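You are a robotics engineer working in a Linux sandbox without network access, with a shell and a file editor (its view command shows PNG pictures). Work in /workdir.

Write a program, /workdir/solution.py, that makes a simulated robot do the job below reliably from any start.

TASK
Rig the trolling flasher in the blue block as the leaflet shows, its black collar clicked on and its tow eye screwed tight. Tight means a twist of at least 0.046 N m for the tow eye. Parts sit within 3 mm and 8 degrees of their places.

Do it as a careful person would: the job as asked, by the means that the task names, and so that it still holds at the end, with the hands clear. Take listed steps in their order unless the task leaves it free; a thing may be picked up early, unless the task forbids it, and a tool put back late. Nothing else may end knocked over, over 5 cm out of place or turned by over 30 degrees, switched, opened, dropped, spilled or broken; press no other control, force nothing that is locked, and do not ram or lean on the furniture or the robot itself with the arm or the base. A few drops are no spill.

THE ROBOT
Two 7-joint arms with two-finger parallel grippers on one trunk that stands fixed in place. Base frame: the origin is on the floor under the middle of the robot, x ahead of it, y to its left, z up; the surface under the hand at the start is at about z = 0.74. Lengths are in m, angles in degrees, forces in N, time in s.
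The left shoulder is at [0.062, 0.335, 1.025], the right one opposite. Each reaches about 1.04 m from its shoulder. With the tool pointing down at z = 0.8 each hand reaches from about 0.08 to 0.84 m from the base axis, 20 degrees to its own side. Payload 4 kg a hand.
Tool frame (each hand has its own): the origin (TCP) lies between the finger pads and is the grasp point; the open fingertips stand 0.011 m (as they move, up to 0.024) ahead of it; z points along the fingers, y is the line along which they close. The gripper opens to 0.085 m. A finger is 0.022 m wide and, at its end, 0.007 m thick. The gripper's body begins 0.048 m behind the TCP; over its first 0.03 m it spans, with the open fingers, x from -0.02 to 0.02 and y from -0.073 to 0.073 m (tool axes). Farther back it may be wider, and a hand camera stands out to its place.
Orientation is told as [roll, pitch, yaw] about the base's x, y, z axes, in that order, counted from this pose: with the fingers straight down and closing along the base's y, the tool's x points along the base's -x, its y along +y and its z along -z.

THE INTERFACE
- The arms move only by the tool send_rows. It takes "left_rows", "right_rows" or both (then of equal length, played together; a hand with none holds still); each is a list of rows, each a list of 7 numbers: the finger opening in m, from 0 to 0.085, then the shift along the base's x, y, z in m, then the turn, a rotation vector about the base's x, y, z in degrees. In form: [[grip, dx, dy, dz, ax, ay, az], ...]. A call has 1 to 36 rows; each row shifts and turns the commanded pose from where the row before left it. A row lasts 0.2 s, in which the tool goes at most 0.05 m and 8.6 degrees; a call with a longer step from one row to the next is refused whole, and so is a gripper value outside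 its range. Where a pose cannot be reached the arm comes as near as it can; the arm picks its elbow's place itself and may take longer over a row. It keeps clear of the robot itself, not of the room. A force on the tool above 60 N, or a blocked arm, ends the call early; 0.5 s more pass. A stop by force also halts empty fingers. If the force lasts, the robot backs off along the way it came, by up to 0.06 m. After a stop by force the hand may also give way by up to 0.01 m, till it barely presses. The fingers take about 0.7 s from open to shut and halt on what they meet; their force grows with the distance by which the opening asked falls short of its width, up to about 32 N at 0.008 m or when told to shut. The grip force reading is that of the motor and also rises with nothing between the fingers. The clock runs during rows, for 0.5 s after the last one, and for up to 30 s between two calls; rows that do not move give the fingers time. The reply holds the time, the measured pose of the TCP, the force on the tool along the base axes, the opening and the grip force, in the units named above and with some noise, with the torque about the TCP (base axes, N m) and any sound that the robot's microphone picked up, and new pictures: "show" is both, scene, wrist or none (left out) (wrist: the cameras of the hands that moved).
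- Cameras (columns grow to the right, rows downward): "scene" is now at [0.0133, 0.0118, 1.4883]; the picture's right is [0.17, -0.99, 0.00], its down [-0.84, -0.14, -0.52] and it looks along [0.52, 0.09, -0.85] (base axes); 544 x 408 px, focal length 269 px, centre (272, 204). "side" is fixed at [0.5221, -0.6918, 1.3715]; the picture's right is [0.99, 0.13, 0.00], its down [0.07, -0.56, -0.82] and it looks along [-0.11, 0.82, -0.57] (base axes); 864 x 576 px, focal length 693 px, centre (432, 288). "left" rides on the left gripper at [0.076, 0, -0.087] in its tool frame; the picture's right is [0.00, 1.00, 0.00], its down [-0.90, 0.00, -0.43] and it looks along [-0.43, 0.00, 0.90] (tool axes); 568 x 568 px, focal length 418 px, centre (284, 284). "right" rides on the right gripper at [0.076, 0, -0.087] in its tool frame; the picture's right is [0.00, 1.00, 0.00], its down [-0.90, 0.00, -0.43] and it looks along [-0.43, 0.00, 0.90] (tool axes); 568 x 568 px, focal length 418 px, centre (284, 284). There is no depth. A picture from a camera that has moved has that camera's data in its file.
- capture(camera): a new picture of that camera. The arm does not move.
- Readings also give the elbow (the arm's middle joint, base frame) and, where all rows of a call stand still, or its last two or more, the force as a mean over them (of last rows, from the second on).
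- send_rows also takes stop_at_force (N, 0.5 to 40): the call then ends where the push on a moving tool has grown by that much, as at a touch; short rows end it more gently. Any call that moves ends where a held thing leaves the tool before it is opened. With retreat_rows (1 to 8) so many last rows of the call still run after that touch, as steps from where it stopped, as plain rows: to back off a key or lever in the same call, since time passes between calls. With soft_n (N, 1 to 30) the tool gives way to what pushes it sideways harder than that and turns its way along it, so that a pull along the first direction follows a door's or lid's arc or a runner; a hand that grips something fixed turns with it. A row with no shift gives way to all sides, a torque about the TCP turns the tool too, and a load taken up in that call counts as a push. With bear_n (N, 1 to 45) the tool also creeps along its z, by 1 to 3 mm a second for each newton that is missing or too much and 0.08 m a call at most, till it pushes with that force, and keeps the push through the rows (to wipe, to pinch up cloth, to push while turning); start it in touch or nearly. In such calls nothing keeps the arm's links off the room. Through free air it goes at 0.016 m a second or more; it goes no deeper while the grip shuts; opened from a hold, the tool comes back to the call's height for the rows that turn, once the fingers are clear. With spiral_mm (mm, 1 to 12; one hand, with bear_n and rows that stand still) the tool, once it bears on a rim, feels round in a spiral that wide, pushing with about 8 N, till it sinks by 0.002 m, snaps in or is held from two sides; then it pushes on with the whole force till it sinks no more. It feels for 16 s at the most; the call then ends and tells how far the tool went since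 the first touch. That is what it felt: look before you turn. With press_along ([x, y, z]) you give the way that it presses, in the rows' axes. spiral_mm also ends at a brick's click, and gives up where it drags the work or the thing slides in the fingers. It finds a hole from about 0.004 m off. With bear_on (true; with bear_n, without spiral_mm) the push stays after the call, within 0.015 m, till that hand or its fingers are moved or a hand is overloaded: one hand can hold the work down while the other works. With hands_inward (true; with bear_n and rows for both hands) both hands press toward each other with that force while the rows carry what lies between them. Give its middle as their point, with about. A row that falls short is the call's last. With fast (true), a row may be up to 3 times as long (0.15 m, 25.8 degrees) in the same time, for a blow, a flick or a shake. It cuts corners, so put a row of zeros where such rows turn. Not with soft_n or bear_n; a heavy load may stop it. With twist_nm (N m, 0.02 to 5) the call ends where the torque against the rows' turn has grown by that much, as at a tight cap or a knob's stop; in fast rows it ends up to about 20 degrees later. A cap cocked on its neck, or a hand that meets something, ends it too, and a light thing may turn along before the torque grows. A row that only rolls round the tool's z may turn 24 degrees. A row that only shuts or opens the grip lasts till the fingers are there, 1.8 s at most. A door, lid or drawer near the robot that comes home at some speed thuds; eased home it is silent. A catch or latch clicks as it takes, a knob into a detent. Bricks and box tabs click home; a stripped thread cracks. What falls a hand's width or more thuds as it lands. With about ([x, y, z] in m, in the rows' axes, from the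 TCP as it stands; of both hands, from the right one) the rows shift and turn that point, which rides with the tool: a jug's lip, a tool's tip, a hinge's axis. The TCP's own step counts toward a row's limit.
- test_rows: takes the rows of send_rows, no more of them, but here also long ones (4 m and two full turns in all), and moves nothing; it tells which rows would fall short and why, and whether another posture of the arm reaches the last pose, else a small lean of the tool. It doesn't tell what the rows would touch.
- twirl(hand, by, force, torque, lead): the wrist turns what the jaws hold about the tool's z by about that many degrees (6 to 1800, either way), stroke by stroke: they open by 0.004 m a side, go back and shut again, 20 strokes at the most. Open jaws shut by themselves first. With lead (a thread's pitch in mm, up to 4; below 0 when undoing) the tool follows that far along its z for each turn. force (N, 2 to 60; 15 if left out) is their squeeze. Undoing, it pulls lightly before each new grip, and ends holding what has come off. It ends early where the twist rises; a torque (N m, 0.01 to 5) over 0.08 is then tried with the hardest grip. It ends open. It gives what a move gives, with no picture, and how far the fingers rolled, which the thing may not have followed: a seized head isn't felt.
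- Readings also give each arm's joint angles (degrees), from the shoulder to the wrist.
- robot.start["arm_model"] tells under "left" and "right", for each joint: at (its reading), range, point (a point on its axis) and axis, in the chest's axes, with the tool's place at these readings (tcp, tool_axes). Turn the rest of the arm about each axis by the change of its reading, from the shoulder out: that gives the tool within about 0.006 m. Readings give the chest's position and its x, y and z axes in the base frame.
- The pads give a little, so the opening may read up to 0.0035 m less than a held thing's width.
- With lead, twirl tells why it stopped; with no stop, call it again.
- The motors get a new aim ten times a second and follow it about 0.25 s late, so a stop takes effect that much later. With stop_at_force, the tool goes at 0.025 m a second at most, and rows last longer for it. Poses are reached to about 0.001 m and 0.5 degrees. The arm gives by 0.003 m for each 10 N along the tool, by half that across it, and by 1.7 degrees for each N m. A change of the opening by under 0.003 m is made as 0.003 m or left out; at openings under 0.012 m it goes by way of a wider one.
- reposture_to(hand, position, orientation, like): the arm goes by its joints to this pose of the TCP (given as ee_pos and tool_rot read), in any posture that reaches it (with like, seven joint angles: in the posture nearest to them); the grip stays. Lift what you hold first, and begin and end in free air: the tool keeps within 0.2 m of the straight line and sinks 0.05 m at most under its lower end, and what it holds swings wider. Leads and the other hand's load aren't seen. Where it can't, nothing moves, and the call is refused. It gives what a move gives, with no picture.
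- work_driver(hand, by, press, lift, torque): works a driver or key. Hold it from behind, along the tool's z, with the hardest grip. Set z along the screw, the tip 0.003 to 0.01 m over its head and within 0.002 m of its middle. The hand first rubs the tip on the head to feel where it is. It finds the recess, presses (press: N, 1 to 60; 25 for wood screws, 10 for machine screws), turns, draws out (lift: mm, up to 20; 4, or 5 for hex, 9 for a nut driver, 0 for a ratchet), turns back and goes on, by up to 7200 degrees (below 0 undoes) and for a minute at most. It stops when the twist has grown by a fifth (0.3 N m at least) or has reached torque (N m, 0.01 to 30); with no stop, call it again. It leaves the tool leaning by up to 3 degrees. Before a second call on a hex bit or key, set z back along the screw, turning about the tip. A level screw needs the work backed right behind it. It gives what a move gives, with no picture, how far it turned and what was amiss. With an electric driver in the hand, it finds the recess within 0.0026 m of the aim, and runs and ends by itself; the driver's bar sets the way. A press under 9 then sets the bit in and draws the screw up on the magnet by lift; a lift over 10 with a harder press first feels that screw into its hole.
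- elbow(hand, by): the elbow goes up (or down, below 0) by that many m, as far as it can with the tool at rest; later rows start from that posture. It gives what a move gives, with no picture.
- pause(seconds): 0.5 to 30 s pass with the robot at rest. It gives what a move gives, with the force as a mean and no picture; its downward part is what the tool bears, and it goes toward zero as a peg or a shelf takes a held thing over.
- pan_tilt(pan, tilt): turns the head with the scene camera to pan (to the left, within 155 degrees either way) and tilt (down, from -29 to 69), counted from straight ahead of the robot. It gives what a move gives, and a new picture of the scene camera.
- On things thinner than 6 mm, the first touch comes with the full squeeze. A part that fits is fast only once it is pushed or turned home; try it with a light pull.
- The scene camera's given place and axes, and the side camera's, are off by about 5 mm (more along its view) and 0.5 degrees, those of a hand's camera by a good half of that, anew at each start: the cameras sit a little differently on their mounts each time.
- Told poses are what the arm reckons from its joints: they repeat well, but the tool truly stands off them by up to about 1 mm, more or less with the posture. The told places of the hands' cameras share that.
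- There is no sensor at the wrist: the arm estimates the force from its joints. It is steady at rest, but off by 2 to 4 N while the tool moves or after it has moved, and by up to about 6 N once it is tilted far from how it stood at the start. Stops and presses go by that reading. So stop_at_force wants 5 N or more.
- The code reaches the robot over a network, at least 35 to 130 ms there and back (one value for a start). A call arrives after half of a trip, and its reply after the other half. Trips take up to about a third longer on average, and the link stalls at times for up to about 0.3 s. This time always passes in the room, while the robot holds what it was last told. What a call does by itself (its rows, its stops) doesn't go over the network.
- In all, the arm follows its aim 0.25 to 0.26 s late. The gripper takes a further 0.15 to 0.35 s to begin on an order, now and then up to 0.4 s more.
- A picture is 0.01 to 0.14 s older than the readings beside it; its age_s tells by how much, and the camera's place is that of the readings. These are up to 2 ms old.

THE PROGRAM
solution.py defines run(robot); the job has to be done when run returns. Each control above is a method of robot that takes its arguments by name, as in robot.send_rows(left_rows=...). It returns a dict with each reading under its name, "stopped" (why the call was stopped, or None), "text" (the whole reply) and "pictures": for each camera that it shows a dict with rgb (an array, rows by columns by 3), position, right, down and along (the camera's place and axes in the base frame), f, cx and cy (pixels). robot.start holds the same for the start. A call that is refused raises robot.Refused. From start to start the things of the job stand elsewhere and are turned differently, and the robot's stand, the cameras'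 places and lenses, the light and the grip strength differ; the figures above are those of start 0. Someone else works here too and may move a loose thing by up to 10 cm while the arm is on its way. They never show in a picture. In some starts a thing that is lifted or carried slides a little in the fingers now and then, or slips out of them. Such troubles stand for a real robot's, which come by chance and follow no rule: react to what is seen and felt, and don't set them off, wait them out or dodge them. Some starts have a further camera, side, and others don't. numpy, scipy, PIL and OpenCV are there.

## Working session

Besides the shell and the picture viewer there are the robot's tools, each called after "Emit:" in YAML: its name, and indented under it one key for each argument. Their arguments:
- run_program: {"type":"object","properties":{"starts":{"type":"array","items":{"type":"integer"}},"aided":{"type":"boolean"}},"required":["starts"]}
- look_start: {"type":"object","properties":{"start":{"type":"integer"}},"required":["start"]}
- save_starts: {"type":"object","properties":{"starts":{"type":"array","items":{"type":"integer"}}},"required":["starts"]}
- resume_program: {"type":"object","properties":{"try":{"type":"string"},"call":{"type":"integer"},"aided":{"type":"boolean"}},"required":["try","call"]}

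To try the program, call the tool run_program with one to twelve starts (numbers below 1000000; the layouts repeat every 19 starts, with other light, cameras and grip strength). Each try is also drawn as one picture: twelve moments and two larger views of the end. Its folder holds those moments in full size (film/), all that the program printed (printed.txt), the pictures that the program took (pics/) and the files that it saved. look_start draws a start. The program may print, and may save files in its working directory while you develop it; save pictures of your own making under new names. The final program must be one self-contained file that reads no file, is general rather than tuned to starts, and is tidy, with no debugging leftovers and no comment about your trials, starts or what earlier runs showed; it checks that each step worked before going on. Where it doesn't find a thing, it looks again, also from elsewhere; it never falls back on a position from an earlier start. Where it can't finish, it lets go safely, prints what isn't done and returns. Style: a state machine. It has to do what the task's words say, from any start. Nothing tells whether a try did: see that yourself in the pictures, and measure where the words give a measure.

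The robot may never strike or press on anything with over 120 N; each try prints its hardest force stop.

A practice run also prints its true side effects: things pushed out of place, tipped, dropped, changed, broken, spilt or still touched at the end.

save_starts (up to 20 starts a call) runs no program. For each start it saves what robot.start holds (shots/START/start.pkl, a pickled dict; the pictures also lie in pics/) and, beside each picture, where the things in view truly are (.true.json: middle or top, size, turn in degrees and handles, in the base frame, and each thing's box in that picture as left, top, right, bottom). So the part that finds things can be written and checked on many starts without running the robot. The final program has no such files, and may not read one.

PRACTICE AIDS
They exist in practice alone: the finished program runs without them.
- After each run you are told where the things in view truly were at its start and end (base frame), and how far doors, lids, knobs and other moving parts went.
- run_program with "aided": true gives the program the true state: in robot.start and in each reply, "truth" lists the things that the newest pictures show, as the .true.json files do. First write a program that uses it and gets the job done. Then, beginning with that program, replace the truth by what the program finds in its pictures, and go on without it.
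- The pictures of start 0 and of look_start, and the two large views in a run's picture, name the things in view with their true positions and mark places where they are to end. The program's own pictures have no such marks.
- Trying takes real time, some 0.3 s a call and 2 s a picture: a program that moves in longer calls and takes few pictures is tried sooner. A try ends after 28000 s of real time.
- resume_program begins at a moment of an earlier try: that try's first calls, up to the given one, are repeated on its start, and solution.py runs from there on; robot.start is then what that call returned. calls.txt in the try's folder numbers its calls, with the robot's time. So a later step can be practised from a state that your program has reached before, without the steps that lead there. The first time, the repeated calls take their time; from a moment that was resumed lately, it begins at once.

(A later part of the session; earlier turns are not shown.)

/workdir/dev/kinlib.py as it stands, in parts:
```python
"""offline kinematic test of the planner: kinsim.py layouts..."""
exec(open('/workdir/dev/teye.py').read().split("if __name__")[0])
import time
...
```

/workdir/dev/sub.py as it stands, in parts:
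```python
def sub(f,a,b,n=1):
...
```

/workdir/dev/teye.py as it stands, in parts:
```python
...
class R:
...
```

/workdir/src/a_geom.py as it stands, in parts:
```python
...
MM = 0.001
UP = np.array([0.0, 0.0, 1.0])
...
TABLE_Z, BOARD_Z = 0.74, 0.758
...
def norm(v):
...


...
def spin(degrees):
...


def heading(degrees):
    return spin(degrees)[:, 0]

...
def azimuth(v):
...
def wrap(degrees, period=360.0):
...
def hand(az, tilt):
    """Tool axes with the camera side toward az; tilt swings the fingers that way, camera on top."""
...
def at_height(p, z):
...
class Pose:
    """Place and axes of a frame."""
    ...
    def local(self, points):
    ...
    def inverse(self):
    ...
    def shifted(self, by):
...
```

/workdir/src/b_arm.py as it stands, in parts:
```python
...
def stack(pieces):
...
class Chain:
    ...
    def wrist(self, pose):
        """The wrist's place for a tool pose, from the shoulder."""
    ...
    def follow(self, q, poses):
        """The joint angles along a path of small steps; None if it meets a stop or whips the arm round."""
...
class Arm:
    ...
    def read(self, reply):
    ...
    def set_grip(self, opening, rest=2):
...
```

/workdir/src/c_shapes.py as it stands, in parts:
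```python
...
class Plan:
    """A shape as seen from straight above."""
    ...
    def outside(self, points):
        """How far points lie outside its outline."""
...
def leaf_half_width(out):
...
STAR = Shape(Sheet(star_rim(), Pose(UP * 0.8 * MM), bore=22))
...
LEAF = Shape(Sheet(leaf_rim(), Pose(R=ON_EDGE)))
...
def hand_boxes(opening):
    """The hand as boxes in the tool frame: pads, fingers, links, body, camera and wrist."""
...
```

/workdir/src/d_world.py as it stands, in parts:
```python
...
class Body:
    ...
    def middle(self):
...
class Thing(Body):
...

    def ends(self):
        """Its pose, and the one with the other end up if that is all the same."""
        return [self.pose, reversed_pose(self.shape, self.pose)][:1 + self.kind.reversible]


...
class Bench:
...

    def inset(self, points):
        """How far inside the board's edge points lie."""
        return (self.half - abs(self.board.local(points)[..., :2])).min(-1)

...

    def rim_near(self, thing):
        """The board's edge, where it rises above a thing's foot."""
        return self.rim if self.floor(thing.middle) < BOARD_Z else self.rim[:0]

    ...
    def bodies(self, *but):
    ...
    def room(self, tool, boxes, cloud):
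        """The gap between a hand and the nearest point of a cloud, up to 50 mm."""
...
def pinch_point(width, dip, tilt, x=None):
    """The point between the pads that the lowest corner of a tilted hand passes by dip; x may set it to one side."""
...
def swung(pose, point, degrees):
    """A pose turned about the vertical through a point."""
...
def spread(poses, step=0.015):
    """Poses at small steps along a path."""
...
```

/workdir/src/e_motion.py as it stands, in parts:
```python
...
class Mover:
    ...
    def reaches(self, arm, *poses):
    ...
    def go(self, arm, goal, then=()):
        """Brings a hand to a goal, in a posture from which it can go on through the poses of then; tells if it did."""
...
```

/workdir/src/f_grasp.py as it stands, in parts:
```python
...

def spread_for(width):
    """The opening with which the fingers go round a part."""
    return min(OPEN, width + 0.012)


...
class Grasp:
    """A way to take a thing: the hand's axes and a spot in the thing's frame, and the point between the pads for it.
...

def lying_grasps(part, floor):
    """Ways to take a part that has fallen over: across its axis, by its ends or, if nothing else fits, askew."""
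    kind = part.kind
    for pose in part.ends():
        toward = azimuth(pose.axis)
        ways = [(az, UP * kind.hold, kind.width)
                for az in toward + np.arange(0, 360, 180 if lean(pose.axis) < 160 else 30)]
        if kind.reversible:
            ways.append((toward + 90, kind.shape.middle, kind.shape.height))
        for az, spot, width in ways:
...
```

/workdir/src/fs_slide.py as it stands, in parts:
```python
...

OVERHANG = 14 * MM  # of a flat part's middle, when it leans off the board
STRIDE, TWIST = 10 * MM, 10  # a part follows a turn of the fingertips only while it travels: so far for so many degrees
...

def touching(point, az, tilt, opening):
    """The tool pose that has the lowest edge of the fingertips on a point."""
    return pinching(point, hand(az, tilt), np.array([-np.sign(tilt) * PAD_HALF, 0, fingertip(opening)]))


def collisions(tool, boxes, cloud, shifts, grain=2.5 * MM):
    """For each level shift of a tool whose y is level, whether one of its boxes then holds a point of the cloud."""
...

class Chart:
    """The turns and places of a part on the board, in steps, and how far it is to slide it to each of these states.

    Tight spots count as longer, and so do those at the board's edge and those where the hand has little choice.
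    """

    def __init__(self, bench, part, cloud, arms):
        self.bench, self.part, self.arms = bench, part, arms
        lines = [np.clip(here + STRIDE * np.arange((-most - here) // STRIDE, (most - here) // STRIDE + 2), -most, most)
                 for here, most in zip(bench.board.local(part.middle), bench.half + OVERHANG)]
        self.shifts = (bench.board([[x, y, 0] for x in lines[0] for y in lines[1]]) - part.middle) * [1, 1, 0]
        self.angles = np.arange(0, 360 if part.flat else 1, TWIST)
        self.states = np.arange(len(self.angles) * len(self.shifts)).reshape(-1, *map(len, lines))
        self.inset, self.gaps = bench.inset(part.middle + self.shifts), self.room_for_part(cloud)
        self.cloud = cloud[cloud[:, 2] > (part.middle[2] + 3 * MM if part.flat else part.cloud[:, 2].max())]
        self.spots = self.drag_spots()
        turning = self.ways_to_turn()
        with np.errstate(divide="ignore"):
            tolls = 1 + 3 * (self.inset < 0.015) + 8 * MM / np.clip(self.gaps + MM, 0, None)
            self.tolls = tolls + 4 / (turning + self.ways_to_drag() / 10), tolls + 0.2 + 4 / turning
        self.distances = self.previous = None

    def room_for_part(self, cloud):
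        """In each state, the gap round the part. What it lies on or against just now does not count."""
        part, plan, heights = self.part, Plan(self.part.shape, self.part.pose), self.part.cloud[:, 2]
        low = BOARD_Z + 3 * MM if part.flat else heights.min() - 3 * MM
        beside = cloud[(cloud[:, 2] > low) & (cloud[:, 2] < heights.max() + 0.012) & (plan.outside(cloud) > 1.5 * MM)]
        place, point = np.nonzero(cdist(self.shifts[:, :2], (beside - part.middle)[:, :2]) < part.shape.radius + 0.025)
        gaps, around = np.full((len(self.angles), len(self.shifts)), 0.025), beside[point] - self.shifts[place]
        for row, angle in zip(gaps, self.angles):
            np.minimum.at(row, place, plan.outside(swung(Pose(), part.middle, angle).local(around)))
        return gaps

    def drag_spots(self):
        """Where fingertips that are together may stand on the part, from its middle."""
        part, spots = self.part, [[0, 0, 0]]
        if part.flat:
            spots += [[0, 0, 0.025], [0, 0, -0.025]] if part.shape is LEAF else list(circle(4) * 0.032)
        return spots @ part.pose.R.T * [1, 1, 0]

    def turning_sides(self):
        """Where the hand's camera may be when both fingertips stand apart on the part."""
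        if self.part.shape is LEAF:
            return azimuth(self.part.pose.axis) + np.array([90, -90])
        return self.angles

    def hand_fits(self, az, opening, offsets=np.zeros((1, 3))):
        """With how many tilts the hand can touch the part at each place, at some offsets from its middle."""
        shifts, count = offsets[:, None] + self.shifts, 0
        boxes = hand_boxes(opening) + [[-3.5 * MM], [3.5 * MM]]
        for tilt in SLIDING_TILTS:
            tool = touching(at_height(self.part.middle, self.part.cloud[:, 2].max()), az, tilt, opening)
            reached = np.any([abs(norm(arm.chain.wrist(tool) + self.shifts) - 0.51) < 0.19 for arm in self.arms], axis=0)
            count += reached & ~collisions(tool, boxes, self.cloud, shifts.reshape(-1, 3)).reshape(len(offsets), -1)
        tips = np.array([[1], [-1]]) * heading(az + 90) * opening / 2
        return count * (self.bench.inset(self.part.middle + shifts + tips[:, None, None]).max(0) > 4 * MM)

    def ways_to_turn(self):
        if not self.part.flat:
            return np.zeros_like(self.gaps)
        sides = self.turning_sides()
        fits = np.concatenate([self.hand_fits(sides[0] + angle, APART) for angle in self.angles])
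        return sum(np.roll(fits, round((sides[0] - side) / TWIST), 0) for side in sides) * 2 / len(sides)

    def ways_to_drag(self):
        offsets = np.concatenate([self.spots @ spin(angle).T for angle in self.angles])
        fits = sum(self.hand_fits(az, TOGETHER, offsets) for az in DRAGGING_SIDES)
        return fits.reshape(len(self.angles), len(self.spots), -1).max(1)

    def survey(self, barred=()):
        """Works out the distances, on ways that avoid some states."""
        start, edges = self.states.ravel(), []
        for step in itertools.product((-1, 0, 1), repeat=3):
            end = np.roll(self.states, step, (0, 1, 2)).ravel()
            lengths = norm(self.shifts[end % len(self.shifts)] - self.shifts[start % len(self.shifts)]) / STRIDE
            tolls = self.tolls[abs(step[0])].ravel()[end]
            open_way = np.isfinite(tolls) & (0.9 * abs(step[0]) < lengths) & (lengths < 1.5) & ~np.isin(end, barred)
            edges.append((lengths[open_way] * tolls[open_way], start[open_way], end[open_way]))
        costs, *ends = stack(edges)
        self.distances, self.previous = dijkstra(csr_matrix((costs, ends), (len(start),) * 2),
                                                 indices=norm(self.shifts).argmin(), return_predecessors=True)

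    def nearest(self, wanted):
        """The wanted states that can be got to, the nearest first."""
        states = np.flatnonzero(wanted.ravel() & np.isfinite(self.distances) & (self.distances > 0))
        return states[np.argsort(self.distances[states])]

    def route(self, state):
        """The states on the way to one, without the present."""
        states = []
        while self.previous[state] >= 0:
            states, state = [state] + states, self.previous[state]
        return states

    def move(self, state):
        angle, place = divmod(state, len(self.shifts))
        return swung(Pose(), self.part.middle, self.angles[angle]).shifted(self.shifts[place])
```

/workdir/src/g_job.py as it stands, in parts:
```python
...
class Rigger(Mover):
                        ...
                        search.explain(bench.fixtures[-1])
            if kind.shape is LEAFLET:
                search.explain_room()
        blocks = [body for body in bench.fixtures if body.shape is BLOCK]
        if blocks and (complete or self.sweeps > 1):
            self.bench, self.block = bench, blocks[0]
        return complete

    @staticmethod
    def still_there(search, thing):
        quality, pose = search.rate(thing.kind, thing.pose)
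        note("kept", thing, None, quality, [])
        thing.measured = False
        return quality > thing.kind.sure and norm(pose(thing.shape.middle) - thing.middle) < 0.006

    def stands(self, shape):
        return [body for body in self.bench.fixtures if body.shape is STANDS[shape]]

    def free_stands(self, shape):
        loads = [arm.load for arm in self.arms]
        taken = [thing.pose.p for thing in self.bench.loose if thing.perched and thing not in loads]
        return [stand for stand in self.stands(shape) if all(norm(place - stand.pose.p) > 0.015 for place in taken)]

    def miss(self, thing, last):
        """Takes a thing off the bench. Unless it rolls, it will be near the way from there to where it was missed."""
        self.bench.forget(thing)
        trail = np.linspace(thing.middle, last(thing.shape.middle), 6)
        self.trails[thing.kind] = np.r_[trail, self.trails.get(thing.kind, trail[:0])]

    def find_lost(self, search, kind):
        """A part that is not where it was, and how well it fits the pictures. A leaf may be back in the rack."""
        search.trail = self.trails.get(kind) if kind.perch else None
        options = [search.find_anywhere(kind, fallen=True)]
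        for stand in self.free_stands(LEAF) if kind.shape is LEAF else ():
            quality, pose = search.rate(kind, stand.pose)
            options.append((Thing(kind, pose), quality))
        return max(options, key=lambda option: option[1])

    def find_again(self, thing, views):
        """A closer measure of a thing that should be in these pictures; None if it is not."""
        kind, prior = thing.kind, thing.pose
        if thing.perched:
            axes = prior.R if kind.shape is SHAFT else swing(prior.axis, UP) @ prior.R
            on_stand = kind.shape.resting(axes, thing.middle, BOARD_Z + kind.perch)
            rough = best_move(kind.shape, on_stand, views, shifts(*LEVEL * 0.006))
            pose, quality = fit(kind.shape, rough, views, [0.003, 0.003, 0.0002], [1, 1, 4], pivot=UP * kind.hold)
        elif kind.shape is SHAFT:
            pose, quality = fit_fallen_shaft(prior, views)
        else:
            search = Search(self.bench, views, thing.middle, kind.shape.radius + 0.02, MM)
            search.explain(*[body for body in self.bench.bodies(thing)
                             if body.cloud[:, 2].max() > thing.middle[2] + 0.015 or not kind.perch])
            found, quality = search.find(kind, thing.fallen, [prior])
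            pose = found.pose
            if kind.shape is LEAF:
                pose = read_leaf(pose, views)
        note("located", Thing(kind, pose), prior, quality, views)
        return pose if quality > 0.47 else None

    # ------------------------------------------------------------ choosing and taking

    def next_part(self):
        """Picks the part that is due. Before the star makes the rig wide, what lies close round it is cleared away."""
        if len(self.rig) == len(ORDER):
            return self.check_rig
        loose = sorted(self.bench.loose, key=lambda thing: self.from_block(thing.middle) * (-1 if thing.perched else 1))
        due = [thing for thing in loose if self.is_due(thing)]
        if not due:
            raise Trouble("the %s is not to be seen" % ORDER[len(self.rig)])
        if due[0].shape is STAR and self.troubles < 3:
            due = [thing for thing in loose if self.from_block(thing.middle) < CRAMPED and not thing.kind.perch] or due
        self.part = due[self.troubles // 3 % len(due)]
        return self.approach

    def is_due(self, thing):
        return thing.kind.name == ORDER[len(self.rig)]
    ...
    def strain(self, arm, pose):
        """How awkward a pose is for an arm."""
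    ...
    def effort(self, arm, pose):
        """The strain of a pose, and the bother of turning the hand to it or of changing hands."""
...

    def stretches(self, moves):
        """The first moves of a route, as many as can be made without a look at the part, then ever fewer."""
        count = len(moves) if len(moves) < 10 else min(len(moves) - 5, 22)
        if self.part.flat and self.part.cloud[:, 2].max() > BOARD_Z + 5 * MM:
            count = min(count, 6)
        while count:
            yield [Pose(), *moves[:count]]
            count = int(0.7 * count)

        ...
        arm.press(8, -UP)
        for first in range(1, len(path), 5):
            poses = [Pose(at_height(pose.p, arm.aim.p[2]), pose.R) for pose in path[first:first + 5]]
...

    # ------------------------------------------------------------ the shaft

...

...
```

```bash
cd /workdir; cp -r src dev/bak/src_032
python3 - <<'E'
import sys,re;sys.path.insert(0,'/workdir/dev')
from sub import sub
s=open('src/fs_slide.py').read()
head=s[:s.index('OVERHANG =')]
coll=s[s.index('def touching'):s.index('class Chart')]
open('src/fs_slide.py','w').write(head+'''OVERHANG = 16 * MM  # of a flat part's middle, when it leans off the board
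STRIDE, TWIST = 10 * MM, 10
LOOSE_HOLDS = {LEAF: (0.0345, 14), STAR: (0.066, 6)}  # the opening round a flat part, and the degrees of play in it
SLIDING_TILTS = (0, 12, -12, 25, -25, 38, -38, 50, 62)
SLIDING_SIDES = range(0, 360, 30)


'''+coll+'''class Chart:
    """The holds, turns and places of a part on the board, in steps, and how far it is to each of these states.

    In the first hold the shut fingertips stand on the part and drag it. In the second they stand on the board to both
    sides of it and turn it. Tight spots count as longer, and so do those where the hand has little choice.
    """

    def __init__(self, bench, part, cloud, arms):
        self.bench, self.part, self.arms = bench, part, arms
        lines = [np.clip(here + STRIDE * np.arange((-most - here) // STRIDE, (most - here) // STRIDE + 2), -most, most)
                 for here, most in zip(bench.board.local(part.middle), bench.half + OVERHANG)]
        self.shifts = (bench.board([[x, y, 0] for x in lines[0] for y in lines[1]]) - part.middle) * [1, 1, 0]
        self.angles = np.arange(0.0, 360 if part.flat else 1, TWIST)
        self.angles[1:] += wrap(bench.board.yaw - part.sides()[0], TWIST)
        self.states = np.arange(2 * len(self.angles) * len(self.shifts)).reshape(2, -1, *map(len, lines))
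        self.inset, self.gaps = bench.inset(part.middle + self.shifts), self.room_for_part(cloud)
        self.cloud = cloud[cloud[:, 2] > (BOARD_Z + 3 * MM if part.flat else part.cloud[:, 2].max())]
        self.spots = self.drag_spots()
        choice = np.array([self.ways_to_drag() / 10, self.ways_to_turn()])
        with np.errstate(divide="ignore"):
            self.tolls = (1 + 2 * (self.inset < 0.025) + 8 * MM / np.clip(self.gaps + MM, 0, None) + 3 / choice).ravel()
        self.distances = self.previous = None

    def room_for_part(self, cloud):
        """In each state, the gap round the part. What it lies against just now does not count."""
        part, plan, heights = self.part, Plan(self.part.shape, self.part.pose), self.part.cloud[:, 2]
        low = BOARD_Z + 3 * MM if part.flat else heights.min() - 3 * MM
        beside = cloud[(cloud[:, 2] > low) & (cloud[:, 2] < heights.max() + 0.012) & (plan.outside(cloud) > 1.5 * MM)]
        place, point = np.nonzero(cdist(self.shifts[:, :2], (beside - part.middle)[:, :2]) < part.shape.radius + 0.025)
        gaps, around = np.full((len(self.angles), len(self.shifts)), 0.025), beside[point] - self.shifts[place]
        for row, angle in zip(gaps, self.angles):
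            np.minimum.at(row, place, plan.outside(swung(Pose(), part.middle, angle).local(around)))
        return gaps

    def drag_spots(self):
        """Where the shut fingertips may stand on the part, from its middle."""
        spots = [0.027 * heading(az) for az in self.part.sides() if self.part.flat]
        spots += [0.032 * heading(az + 45) for az in self.part.sides() if self.part.shape is STAR]
        return np.array([np.zeros(3), *spots])

    def hand_fits(self, az, opening, height, tilts, offsets=np.zeros((1, 3))):
        """With how many tilts the hand can touch down at each place, at some offsets from the part's middle."""
        shifts, count = offsets[:, None] + self.shifts, 0
        boxes = hand_boxes(opening) + [[-3.5 * MM], [3.5 * MM]]
        for tilt in tilts:
            tool = touching(at_height(self.part.middle, height), az, tilt, opening)
            reached = np.any([abs(norm(arm.chain.wrist(tool) + self.shifts) - 0.51) < 0.19 for arm in self.arms], 0)
            count += reached & ~collisions(tool, boxes, self.cloud, shifts.reshape(-1, 3)).reshape(len(offsets), -1)
        return count * (self.bench.inset(self.part.middle + shifts) > 5 * MM)

    def ways_to_turn(self):
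        if not self.part.flat:
            return np.zeros_like(self.gaps)
        sides, opening = self.part.sides(), LOOSE_HOLDS[self.part.shape][0]
        fits = np.concatenate([self.hand_fits(sides[0] + angle, opening, BOARD_Z, [0]) for angle in self.angles])
        fits = fits * np.roll(fits, 1, 0) * np.roll(fits, -1, 0) * (self.inset > 0.014)
        return 2 * np.mean([np.roll(fits, round((sides[0] - side) / TWIST), 0) for side in sides], 0)

    def ways_to_drag(self):
        offsets = np.concatenate([self.spots @ spin(angle).T for angle in self.angles])
        top = BOARD_Z if self.part.flat else self.part.cloud[:, 2].max()
        fits = sum(self.hand_fits(az, 0.0, top, SLIDING_TILTS, offsets) for az in SLIDING_SIDES)
        return fits.reshape(len(self.angles), len(self.spots), -1).max(1)

    def survey(self, barred=()):
        """Works out the distances, on ways that avoid some states. Close to the edge, they lead only in or out."""
        start, edges, count = self.states.ravel(), [], len(self.shifts)
        drags = [(0, 0, *step) for step in itertools.product((-1, 0, 1), repeat=2) if any(step)]
        for step in [(1, 0, 0, 0), (0, 1, 0, 0), (0, -1, 0, 0), *drags]:
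            end = np.roll(self.states, step, (0, 1, 2, 3)).ravel()
            lengths = norm(self.shifts[end % count] - self.shifts[start % count])
            inset, inward = self.inset[end % count], self.inset[end % count] - self.inset[start % count]
            open_way = (self.turns(end) == bool(step[1])) | bool(step[0])
            open_way &= (inset > 0.01) | (inward > 0.5 * lengths) | (inward < -0.9 * lengths)
            open_way &= np.isfinite(self.tolls[end]) & (lengths < 1.5 * STRIDE) & ~np.isin(end, barred)
            costs = (lengths[open_way] / STRIDE + 0.5 * abs(step[1])) * self.tolls[end[open_way]] + 15 * step[0]
            edges.append((costs + 1e-6, start[open_way], end[open_way]))
        costs, *ends = stack(edges)
        here = norm(self.shifts).argmin() + np.array([0, len(start) // 2])
        self.distances, self.previous, _ = dijkstra(csr_matrix((costs, ends), (len(start),) * 2), indices=here,
                                                    return_predecessors=True, min_only=True)

    def turns(self, state):
        return state >= self.gaps.size

    def nearest(self, wanted):
        """The wanted states that the part can be dragged to, the nearest first."""
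        distances = self.distances[:self.gaps.size]
        states = np.flatnonzero(wanted.ravel() & np.isfinite(distances) & (distances > 0))
        return states[np.argsort(distances[states])]

    def route(self, state):
        """The states on the way to one, without the present."""
        states = []
        while self.previous[state] >= 0:
            states, state = [state] + states, self.previous[state]
        return states

    def move(self, state):
        angle, place = divmod(state % self.gaps.size, len(self.shifts))
        return swung(Pose(), self.part.middle, self.angles[angle]).shifted(self.shifts[place])
''')
sub('d_world.py','''    def ends(self):
''','''    def sides(self):
        """Where the camera of an upright hand may be when the fingers are round it as it lies flat, in degrees."""
        if self.shape is LEAF:
            return azimuth(self.pose.axis) + np.array([0, 180])
        return self.pose.yaw + np.arange(0, 360, 90)

    def ends(self):
''')
sub('d_world.py','''    def inset(self, points):
''','''    def follow(self, board):
        """Takes note that the board has been pushed elsewhere, with all that is on it."""
        move = board @ self.board.inverse()
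        self.board, self.rim = board, move(self.rim)
        for body in self.bodies():
            body.pose = move @ body.pose

    def inset(self, points):
''')
sub('d_world.py','''    def rim_near(self, thing):
''','''    def props(self, thing):
        """Whether a flat part rests on something besides the board or the table."""
        cloud, floor = self.cloud(thing), self.floor(thing.middle)
        low = cloud[(cloud[:, 2] > floor + 3 * MM) & (cloud[:, 2] < thing.cloud[:, 2].max() + 0.007)]
        return thing.flat and bool(np.any(Plan(thing.shape, thing.pose).outside(low) < 0))

    def rim_near(self, thing):
''')
sub('f_grasp.py','''def lying_grasps(part, floor):
''','''def shallow_grasps(part, floor):
    """Ways to take a flat part that has just a little air under it: by its rim, with the fingertips at the floor."""
    width, spot = (2 * leaf_half_width(0) * MM if part.shape is LEAF else part.kind.width), part.shape.middle
    for az, (tilt, x) in itertools.product(part.sides(), SHALLOW_HOLDS):
        pinch = pinch_point(width, part.middle[2] - floor - 0.5 * MM, tilt, x * MM)
        yield Grasp(part.pose, part.pose.R.T @ hand(az, tilt), spot, pinch, width, 30 + abs(tilt) + abs(x) / 2, False)


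def lying_grasps(part, floor):
''')
sub('f_grasp.py','''

def spread_for(width):''','''SHALLOW_HOLDS = ((0, 0), (0, 4), (0, -4), (0, 7), (0, -7), (10, -7), (-10, 7))


def spread_for(width):''')

g=open('src/g_job.py').read()
a=g.index('    def stretches(self, moves):');b=g.index('    # ------------------------------------------------------------ the shaft')
g=g[:a]+'''    @staticmethod
    def stretches(chart, route):
        """The first states of a route, as many as can be gone through in one hold without a look, then ever fewer."""
        count = len(list(itertools.takewhile(lambda state: chart.turns(state) == chart.turns(route[0]), route)))
        count = min(count, 20, len(route) - 5 * (len(route) > 8))
        while count:
            yield route[:count]
            count = int(0.7 * count)

    def drags(self, chart, moves):
        """Paths on which the shut fingertips drag the part through moves, each with its cost and the opening."""
        part = self.part
        for spot in part.middle + chart.spots:
            aside = norm((part.cloud - spot)[:, :2])
            top = at_height(spot, part.cloud[aside < aside.min() + 0.008, 2].max())
            if all(self.bench.inset(move(top)) > 4 * MM for move in moves):
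                for az, tilt in itertools.product(SLIDING_SIDES, SLIDING_TILTS):
                    start = touching(top, az, tilt, 0.0)
                    yield norm(spot - part.middle) / 0.02 + abs(tilt) / 10, 0.0, [move @ start for move in moves]

    def turns(self, chart, moves):
        """Paths on which the fingertips turn the part that lies loosely between them, likewise."""
        opening, play = LOOSE_HOLDS[self.part.shape]
        moves = [*moves, swung(moves[-1], self.part.middle, play * np.sign(moves[1].yaw))]
        for az in self.part.sides():
            start = touching(at_height(self.part.middle, BOARD_Z), az, 0, opening)
            yield 0, opening, [move @ start for move in moves]

    def shoves(self):
        """Paths on which the shut fingertips push a flat part off what it rests on, likewise, and how it moves."""
        bench, part, cloud = self.bench, self.part, self.bench.cloud(self.part)
        plan, outline, floor = Plan(part.shape, part.pose), part.cloud - part.middle, bench.floor(part.middle)
        low = cloud[(cloud[:, 2] > floor + 3 * MM) & (cloud[:, 2] < part.cloud[:, 2].max() + 0.015)]
        walls = low[low[:, 2] > part.cloud[:, 2].max() + 0.007]
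        for az in range(0, 360, 15):
            way, across = heading(az), outline @ heading(az + 90)
            for length in np.arange(0.01, 0.05, 0.005):
                if (plan.outside(walls - length * way).min(initial=1) < min(0, plan.outside(walls).min(initial=1))
                        or bench.inset(part.middle + length * way) < 0.015):
                    break
                if plan.outside(low - length * way).min(initial=1) > 4 * MM:
                    yield from self.pushes(az, length, outline, across)
                    break

    def lead_along(self, ways, cloud):
        """Takes the best of some ways of the fingertips that is free, and tells whether there was one."""
        options = [(cost + self.effort(arm, path[0]) + self.strain(arm, path[-1]), arm, opening, path)
                   for cost, opening, path in ways for arm in self.arms]
        for _, arm, opening, path in sorted(options, key=lambda option: option[0]):
            boxes, above = hand_boxes(opening), path[0].shifted(UP * 0.03)
            if all(self.bench.room(pose, boxes, cloud) > 2 * MM
                   for pose in itertools.chain(path[::-1], spread([above, *path], 0.009))):
                if self.reaches(arm, above.shifted(UP * 0.03), *path):
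                    arm.set_grip(opening, rest=3)
                    if self.go(arm, above, path):
                        self.arm = arm
                        return True
        return False

'''+g[b:]
open('/tmp/draft.py','w').write(g)
E
grep -n "def heading" -A3 src/a_geom.py; grep -n "def reaches" -B1 -A12 src/e_motion.py; sed -n 1,60p dev/kinlib.py; grep -n "class Sheet" -A28 src/c_shapes.py; grep -n "class Shape" -A22 src/c_shapes.py
```

```text
68:def heading(degrees):
69-    return spin(degrees)[:, 0]
70-
71-
56-
57:    def reaches(self, arm, *poses):
58-        return next(self.postures(arm, poses), None) is not None
59-
60-    def clear(self, arm, poses, margin):
61-        boxes, cloud = self.hull(arm), self.bench.cloud(arm.load)
62-        return all(min(self.bench.room(pose, boxes, cloud), self.bench.headroom(pose, boxes)) > margin
63-                   for pose in poses)
64-
65-    def free_above(self, arm, pose):
66-        """The lowest pose over a given one that has free air all round, as far as the arm reaches."""
67-        for _ in range(30):
68-            higher = pose.shifted(UP * 0.01)
69-            if self.clear(arm, [pose], 0.028) or norm(arm.chain.wrist(higher)) > 0.715:
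"""offline kinematic test of the planner: kinsim.py layouts..."""
exec(open('/workdir/dev/teye.py').read().split("if __name__")[0])
import time
class Sim:
    class Refused(Exception): pass
    def __init__(s,N):
        s.start=pickle.load(open('/workdir/shots/%d/start.pkl'%N,'rb'));s.ch={n:Chain(s.start,n) for n in('left','right')}
        s.q={n:PARKED.copy() for n in s.ch};s.p={n:s.ch[n].forward(s.q[n])[0] for n in s.ch};s.o={n:.085 for n in s.ch};s.hops=0
        s.start={**s.start,**s.reply()}
    def reply(s):
        r=dict(stopped=None,text='heard: snap',t=0)
        for n in s.ch:
            r[n+'_ee_pos']=s.p[n].p;r[n+'_tool_rot']=Rotation.from_matrix(s.p[n].R@FINGERS_DOWN).as_euler('xyz',degrees=True)
            r[n+'_opening']=s.o[n];r[n+'_force']=[0,0,0];r[n+'_joint angles']=s.q[n]
        return r
    def send_rows(s,**kw):
        for n in s.ch:
            for row in kw.get(n+'_rows',[]):
                g=s.p[n].nudged(np.r_[row[1:4],np.radians(row[4:])])
                for p in spread([s.p[n],g])[1:]:
                    q=s.ch[n].solve(s.q[n],p,12)
                    if q is None or np.any(abs(q)>s.ch[n].limits[:,1]): raise Trouble('row fails %s %s %s'%(n,s.q[n].round(),p.p))
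                    s.q[n]=q
                s.p[n]=g;s.o[n]=row[0] if row[0]>0 else s.job.grasp.width
        return s.reply()
    def pause(s,**kw): return s.reply()
    def twirl(s,**kw): return {**s.reply(),'stopped':'torque asked for'}
    def reposture_to(s,hand,position,orientation,like):
        p=Pose(position,Rotation.from_euler('xyz',orientation,degrees=True).as_matrix()@FINGERS_DOWN)
        q=s.ch[hand].solve(np.array(like),p,20);s.hops+=1
        z=min(s.ch[hand].forward(e)[0].p[2] for e in np.linspace(s.q[hand],q,9))
        if z<min(p.p[2],s.p[hand].p[2])-.05: print('   !! sinks');raise s.Refused()
        s.q[hand]=q;s.p[hand]=p;return s.reply()
class V:
    covered=0
    def in_hand(s): return s
def _look(self,*poses,**kw): self.move(*poses,rest=1,**kw);return V()
Arm.look=_look
fit=lambda shape,pose,*a,**k:(pose,1.0)
best_move=lambda shape,pose,*a,**k:pose
Rigger.find_again=lambda self,thing,views:thing.pose
presence=lambda *a:1
HOOD.draw=lambda *a:0;Rigger.measure_foot=lambda *a:None
Rigger.measure_spinner=lambda self,t,v:t.pose
Rigger.check_rim_hold=lambda *a:None
_low=Rigger.lower
def _lower(self,distance,down=-UP,**k):
    st=sys._getframe(1).f_code.co_name
    if st=='lower_on_shaft' and sys._getframe(2).f_code.co_name=='start_eye': distance-=.009
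    elif st in('put_back','set_down'): distance-=.001
    elif st in('stand_shaft',) or k.get('force')==6: distance-=.004
    return _low(self,distance,down,**k)
Rigger.lower=_lower
note=lambda *a:None
LOG=[]
def log(a,tag='',tgt=None):
    if tag in('shut','settled','set down','touch') or tag.startswith(('turned','back','in ','swung','inward')):
        az,t=hand_angles(a.pose.R);LOG.append('%s %s(%d,%d)'%(tag,a.name[0],az,t))
def make(N):
    r=Sim(N);job=r.job=Rigger(r);job.bench=loadb(N);[setattr(t,'measured',False) for t in job.bench.loose];job.block=[t for t in job.bench.fixtures if t.shape is BLOCK][0]
97:class Sheet:
98-    """A thin flat piece, given by its rim and a round hole."""
99-
100-    def __init__(self, rim, place=None, bore=0.0):
101-        self.corners, self.place, self.bore = np.c_[rim, np.zeros(len(rim))] * MM, place or Pose(), bore * MM
102-
103-    def edges(self, eye):
104-        pairs = zip(self.corners, np.roll(self.corners, -1, 0))
105-        rim = [segment(a, b, max(1, round(norm(b - a) / (3 * MM)))) for a, b in pairs]
106-        return stack(rim + [ring_edge(self.bore, 0)[:2]] * (self.bore > 0))
107-
108-    def holds(self, points):
109-        return np.zeros(points.shape[:-1], bool)
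110-
111-    def draw(self, mask, pixels):
112-        fill(mask, pixels(self.corners))
113-
114-    def cloud(self):
115-        low, high = self.corners.min(0), self.corners.max(0)
116-        step = max(5 * MM, norm(high - low) / 30)
117-        grid = np.mgrid[low[0]:high[0]:step, low[1]:high[1]:step, 0:1].reshape(3, -1).T
118-        rim = (self.corners[:, :2] / MM).astype(np.float32)
119-        inside = np.array([cv2.pointPolygonTest(rim, tuple(point[:2] / MM), True) > 1 for point in grid])
120-        return np.concatenate([self.edges(None)[0][::2], grid[inside & (norm(grid) > self.bore)]])
121-
122-
123-def fill(mask, polygon):
124-    return cv2.fillPoly(mask, [np.round(np.reshape(polygon, (-1, 2)) * 16).astype(np.int32)], 1, shift=4)
125-
127:class Shape:
128-    """A thing made of pieces; its z is its axis, counted from its foot."""
129-
130-    SIGHT_STEPS = np.array([0.5, 1, 1.7, 2.6, 3.8, 5.5, 8, 11, 15, 19, 24, 30, 38, 48]) * MM
131-
132-    def __init__(self, *pieces, face=None):
133-        self.pieces, self.face = pieces, face
134-        self.corners = np.concatenate([piece.place(piece.corners) for piece in pieces])
135-        self.cloud = np.concatenate([piece.place(piece.cloud()) for piece in pieces])
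136-        self.height = self.corners[:, 2].max()
137-        self.middle = UP * self.height / 2
138-        self.radius = norm(self.corners - self.middle).max()
139-
140-    def showing(self, R):
141-        """What shows of it: of a mirror-bright part that stands, its top face alone."""
142-        return self.face if self.face and lean(R[:, 2]) < 20 else self
143-
144-    def edges(self, eye):
145-        """Edge points that can be seen from eye, and their directions."""
146-        found = []
147-        for piece in self.pieces:
148-            points, tangents = piece.edges(piece.place.local(eye))
149-            found.append((piece.place(points), tangents @ piece.place.R.T))
```

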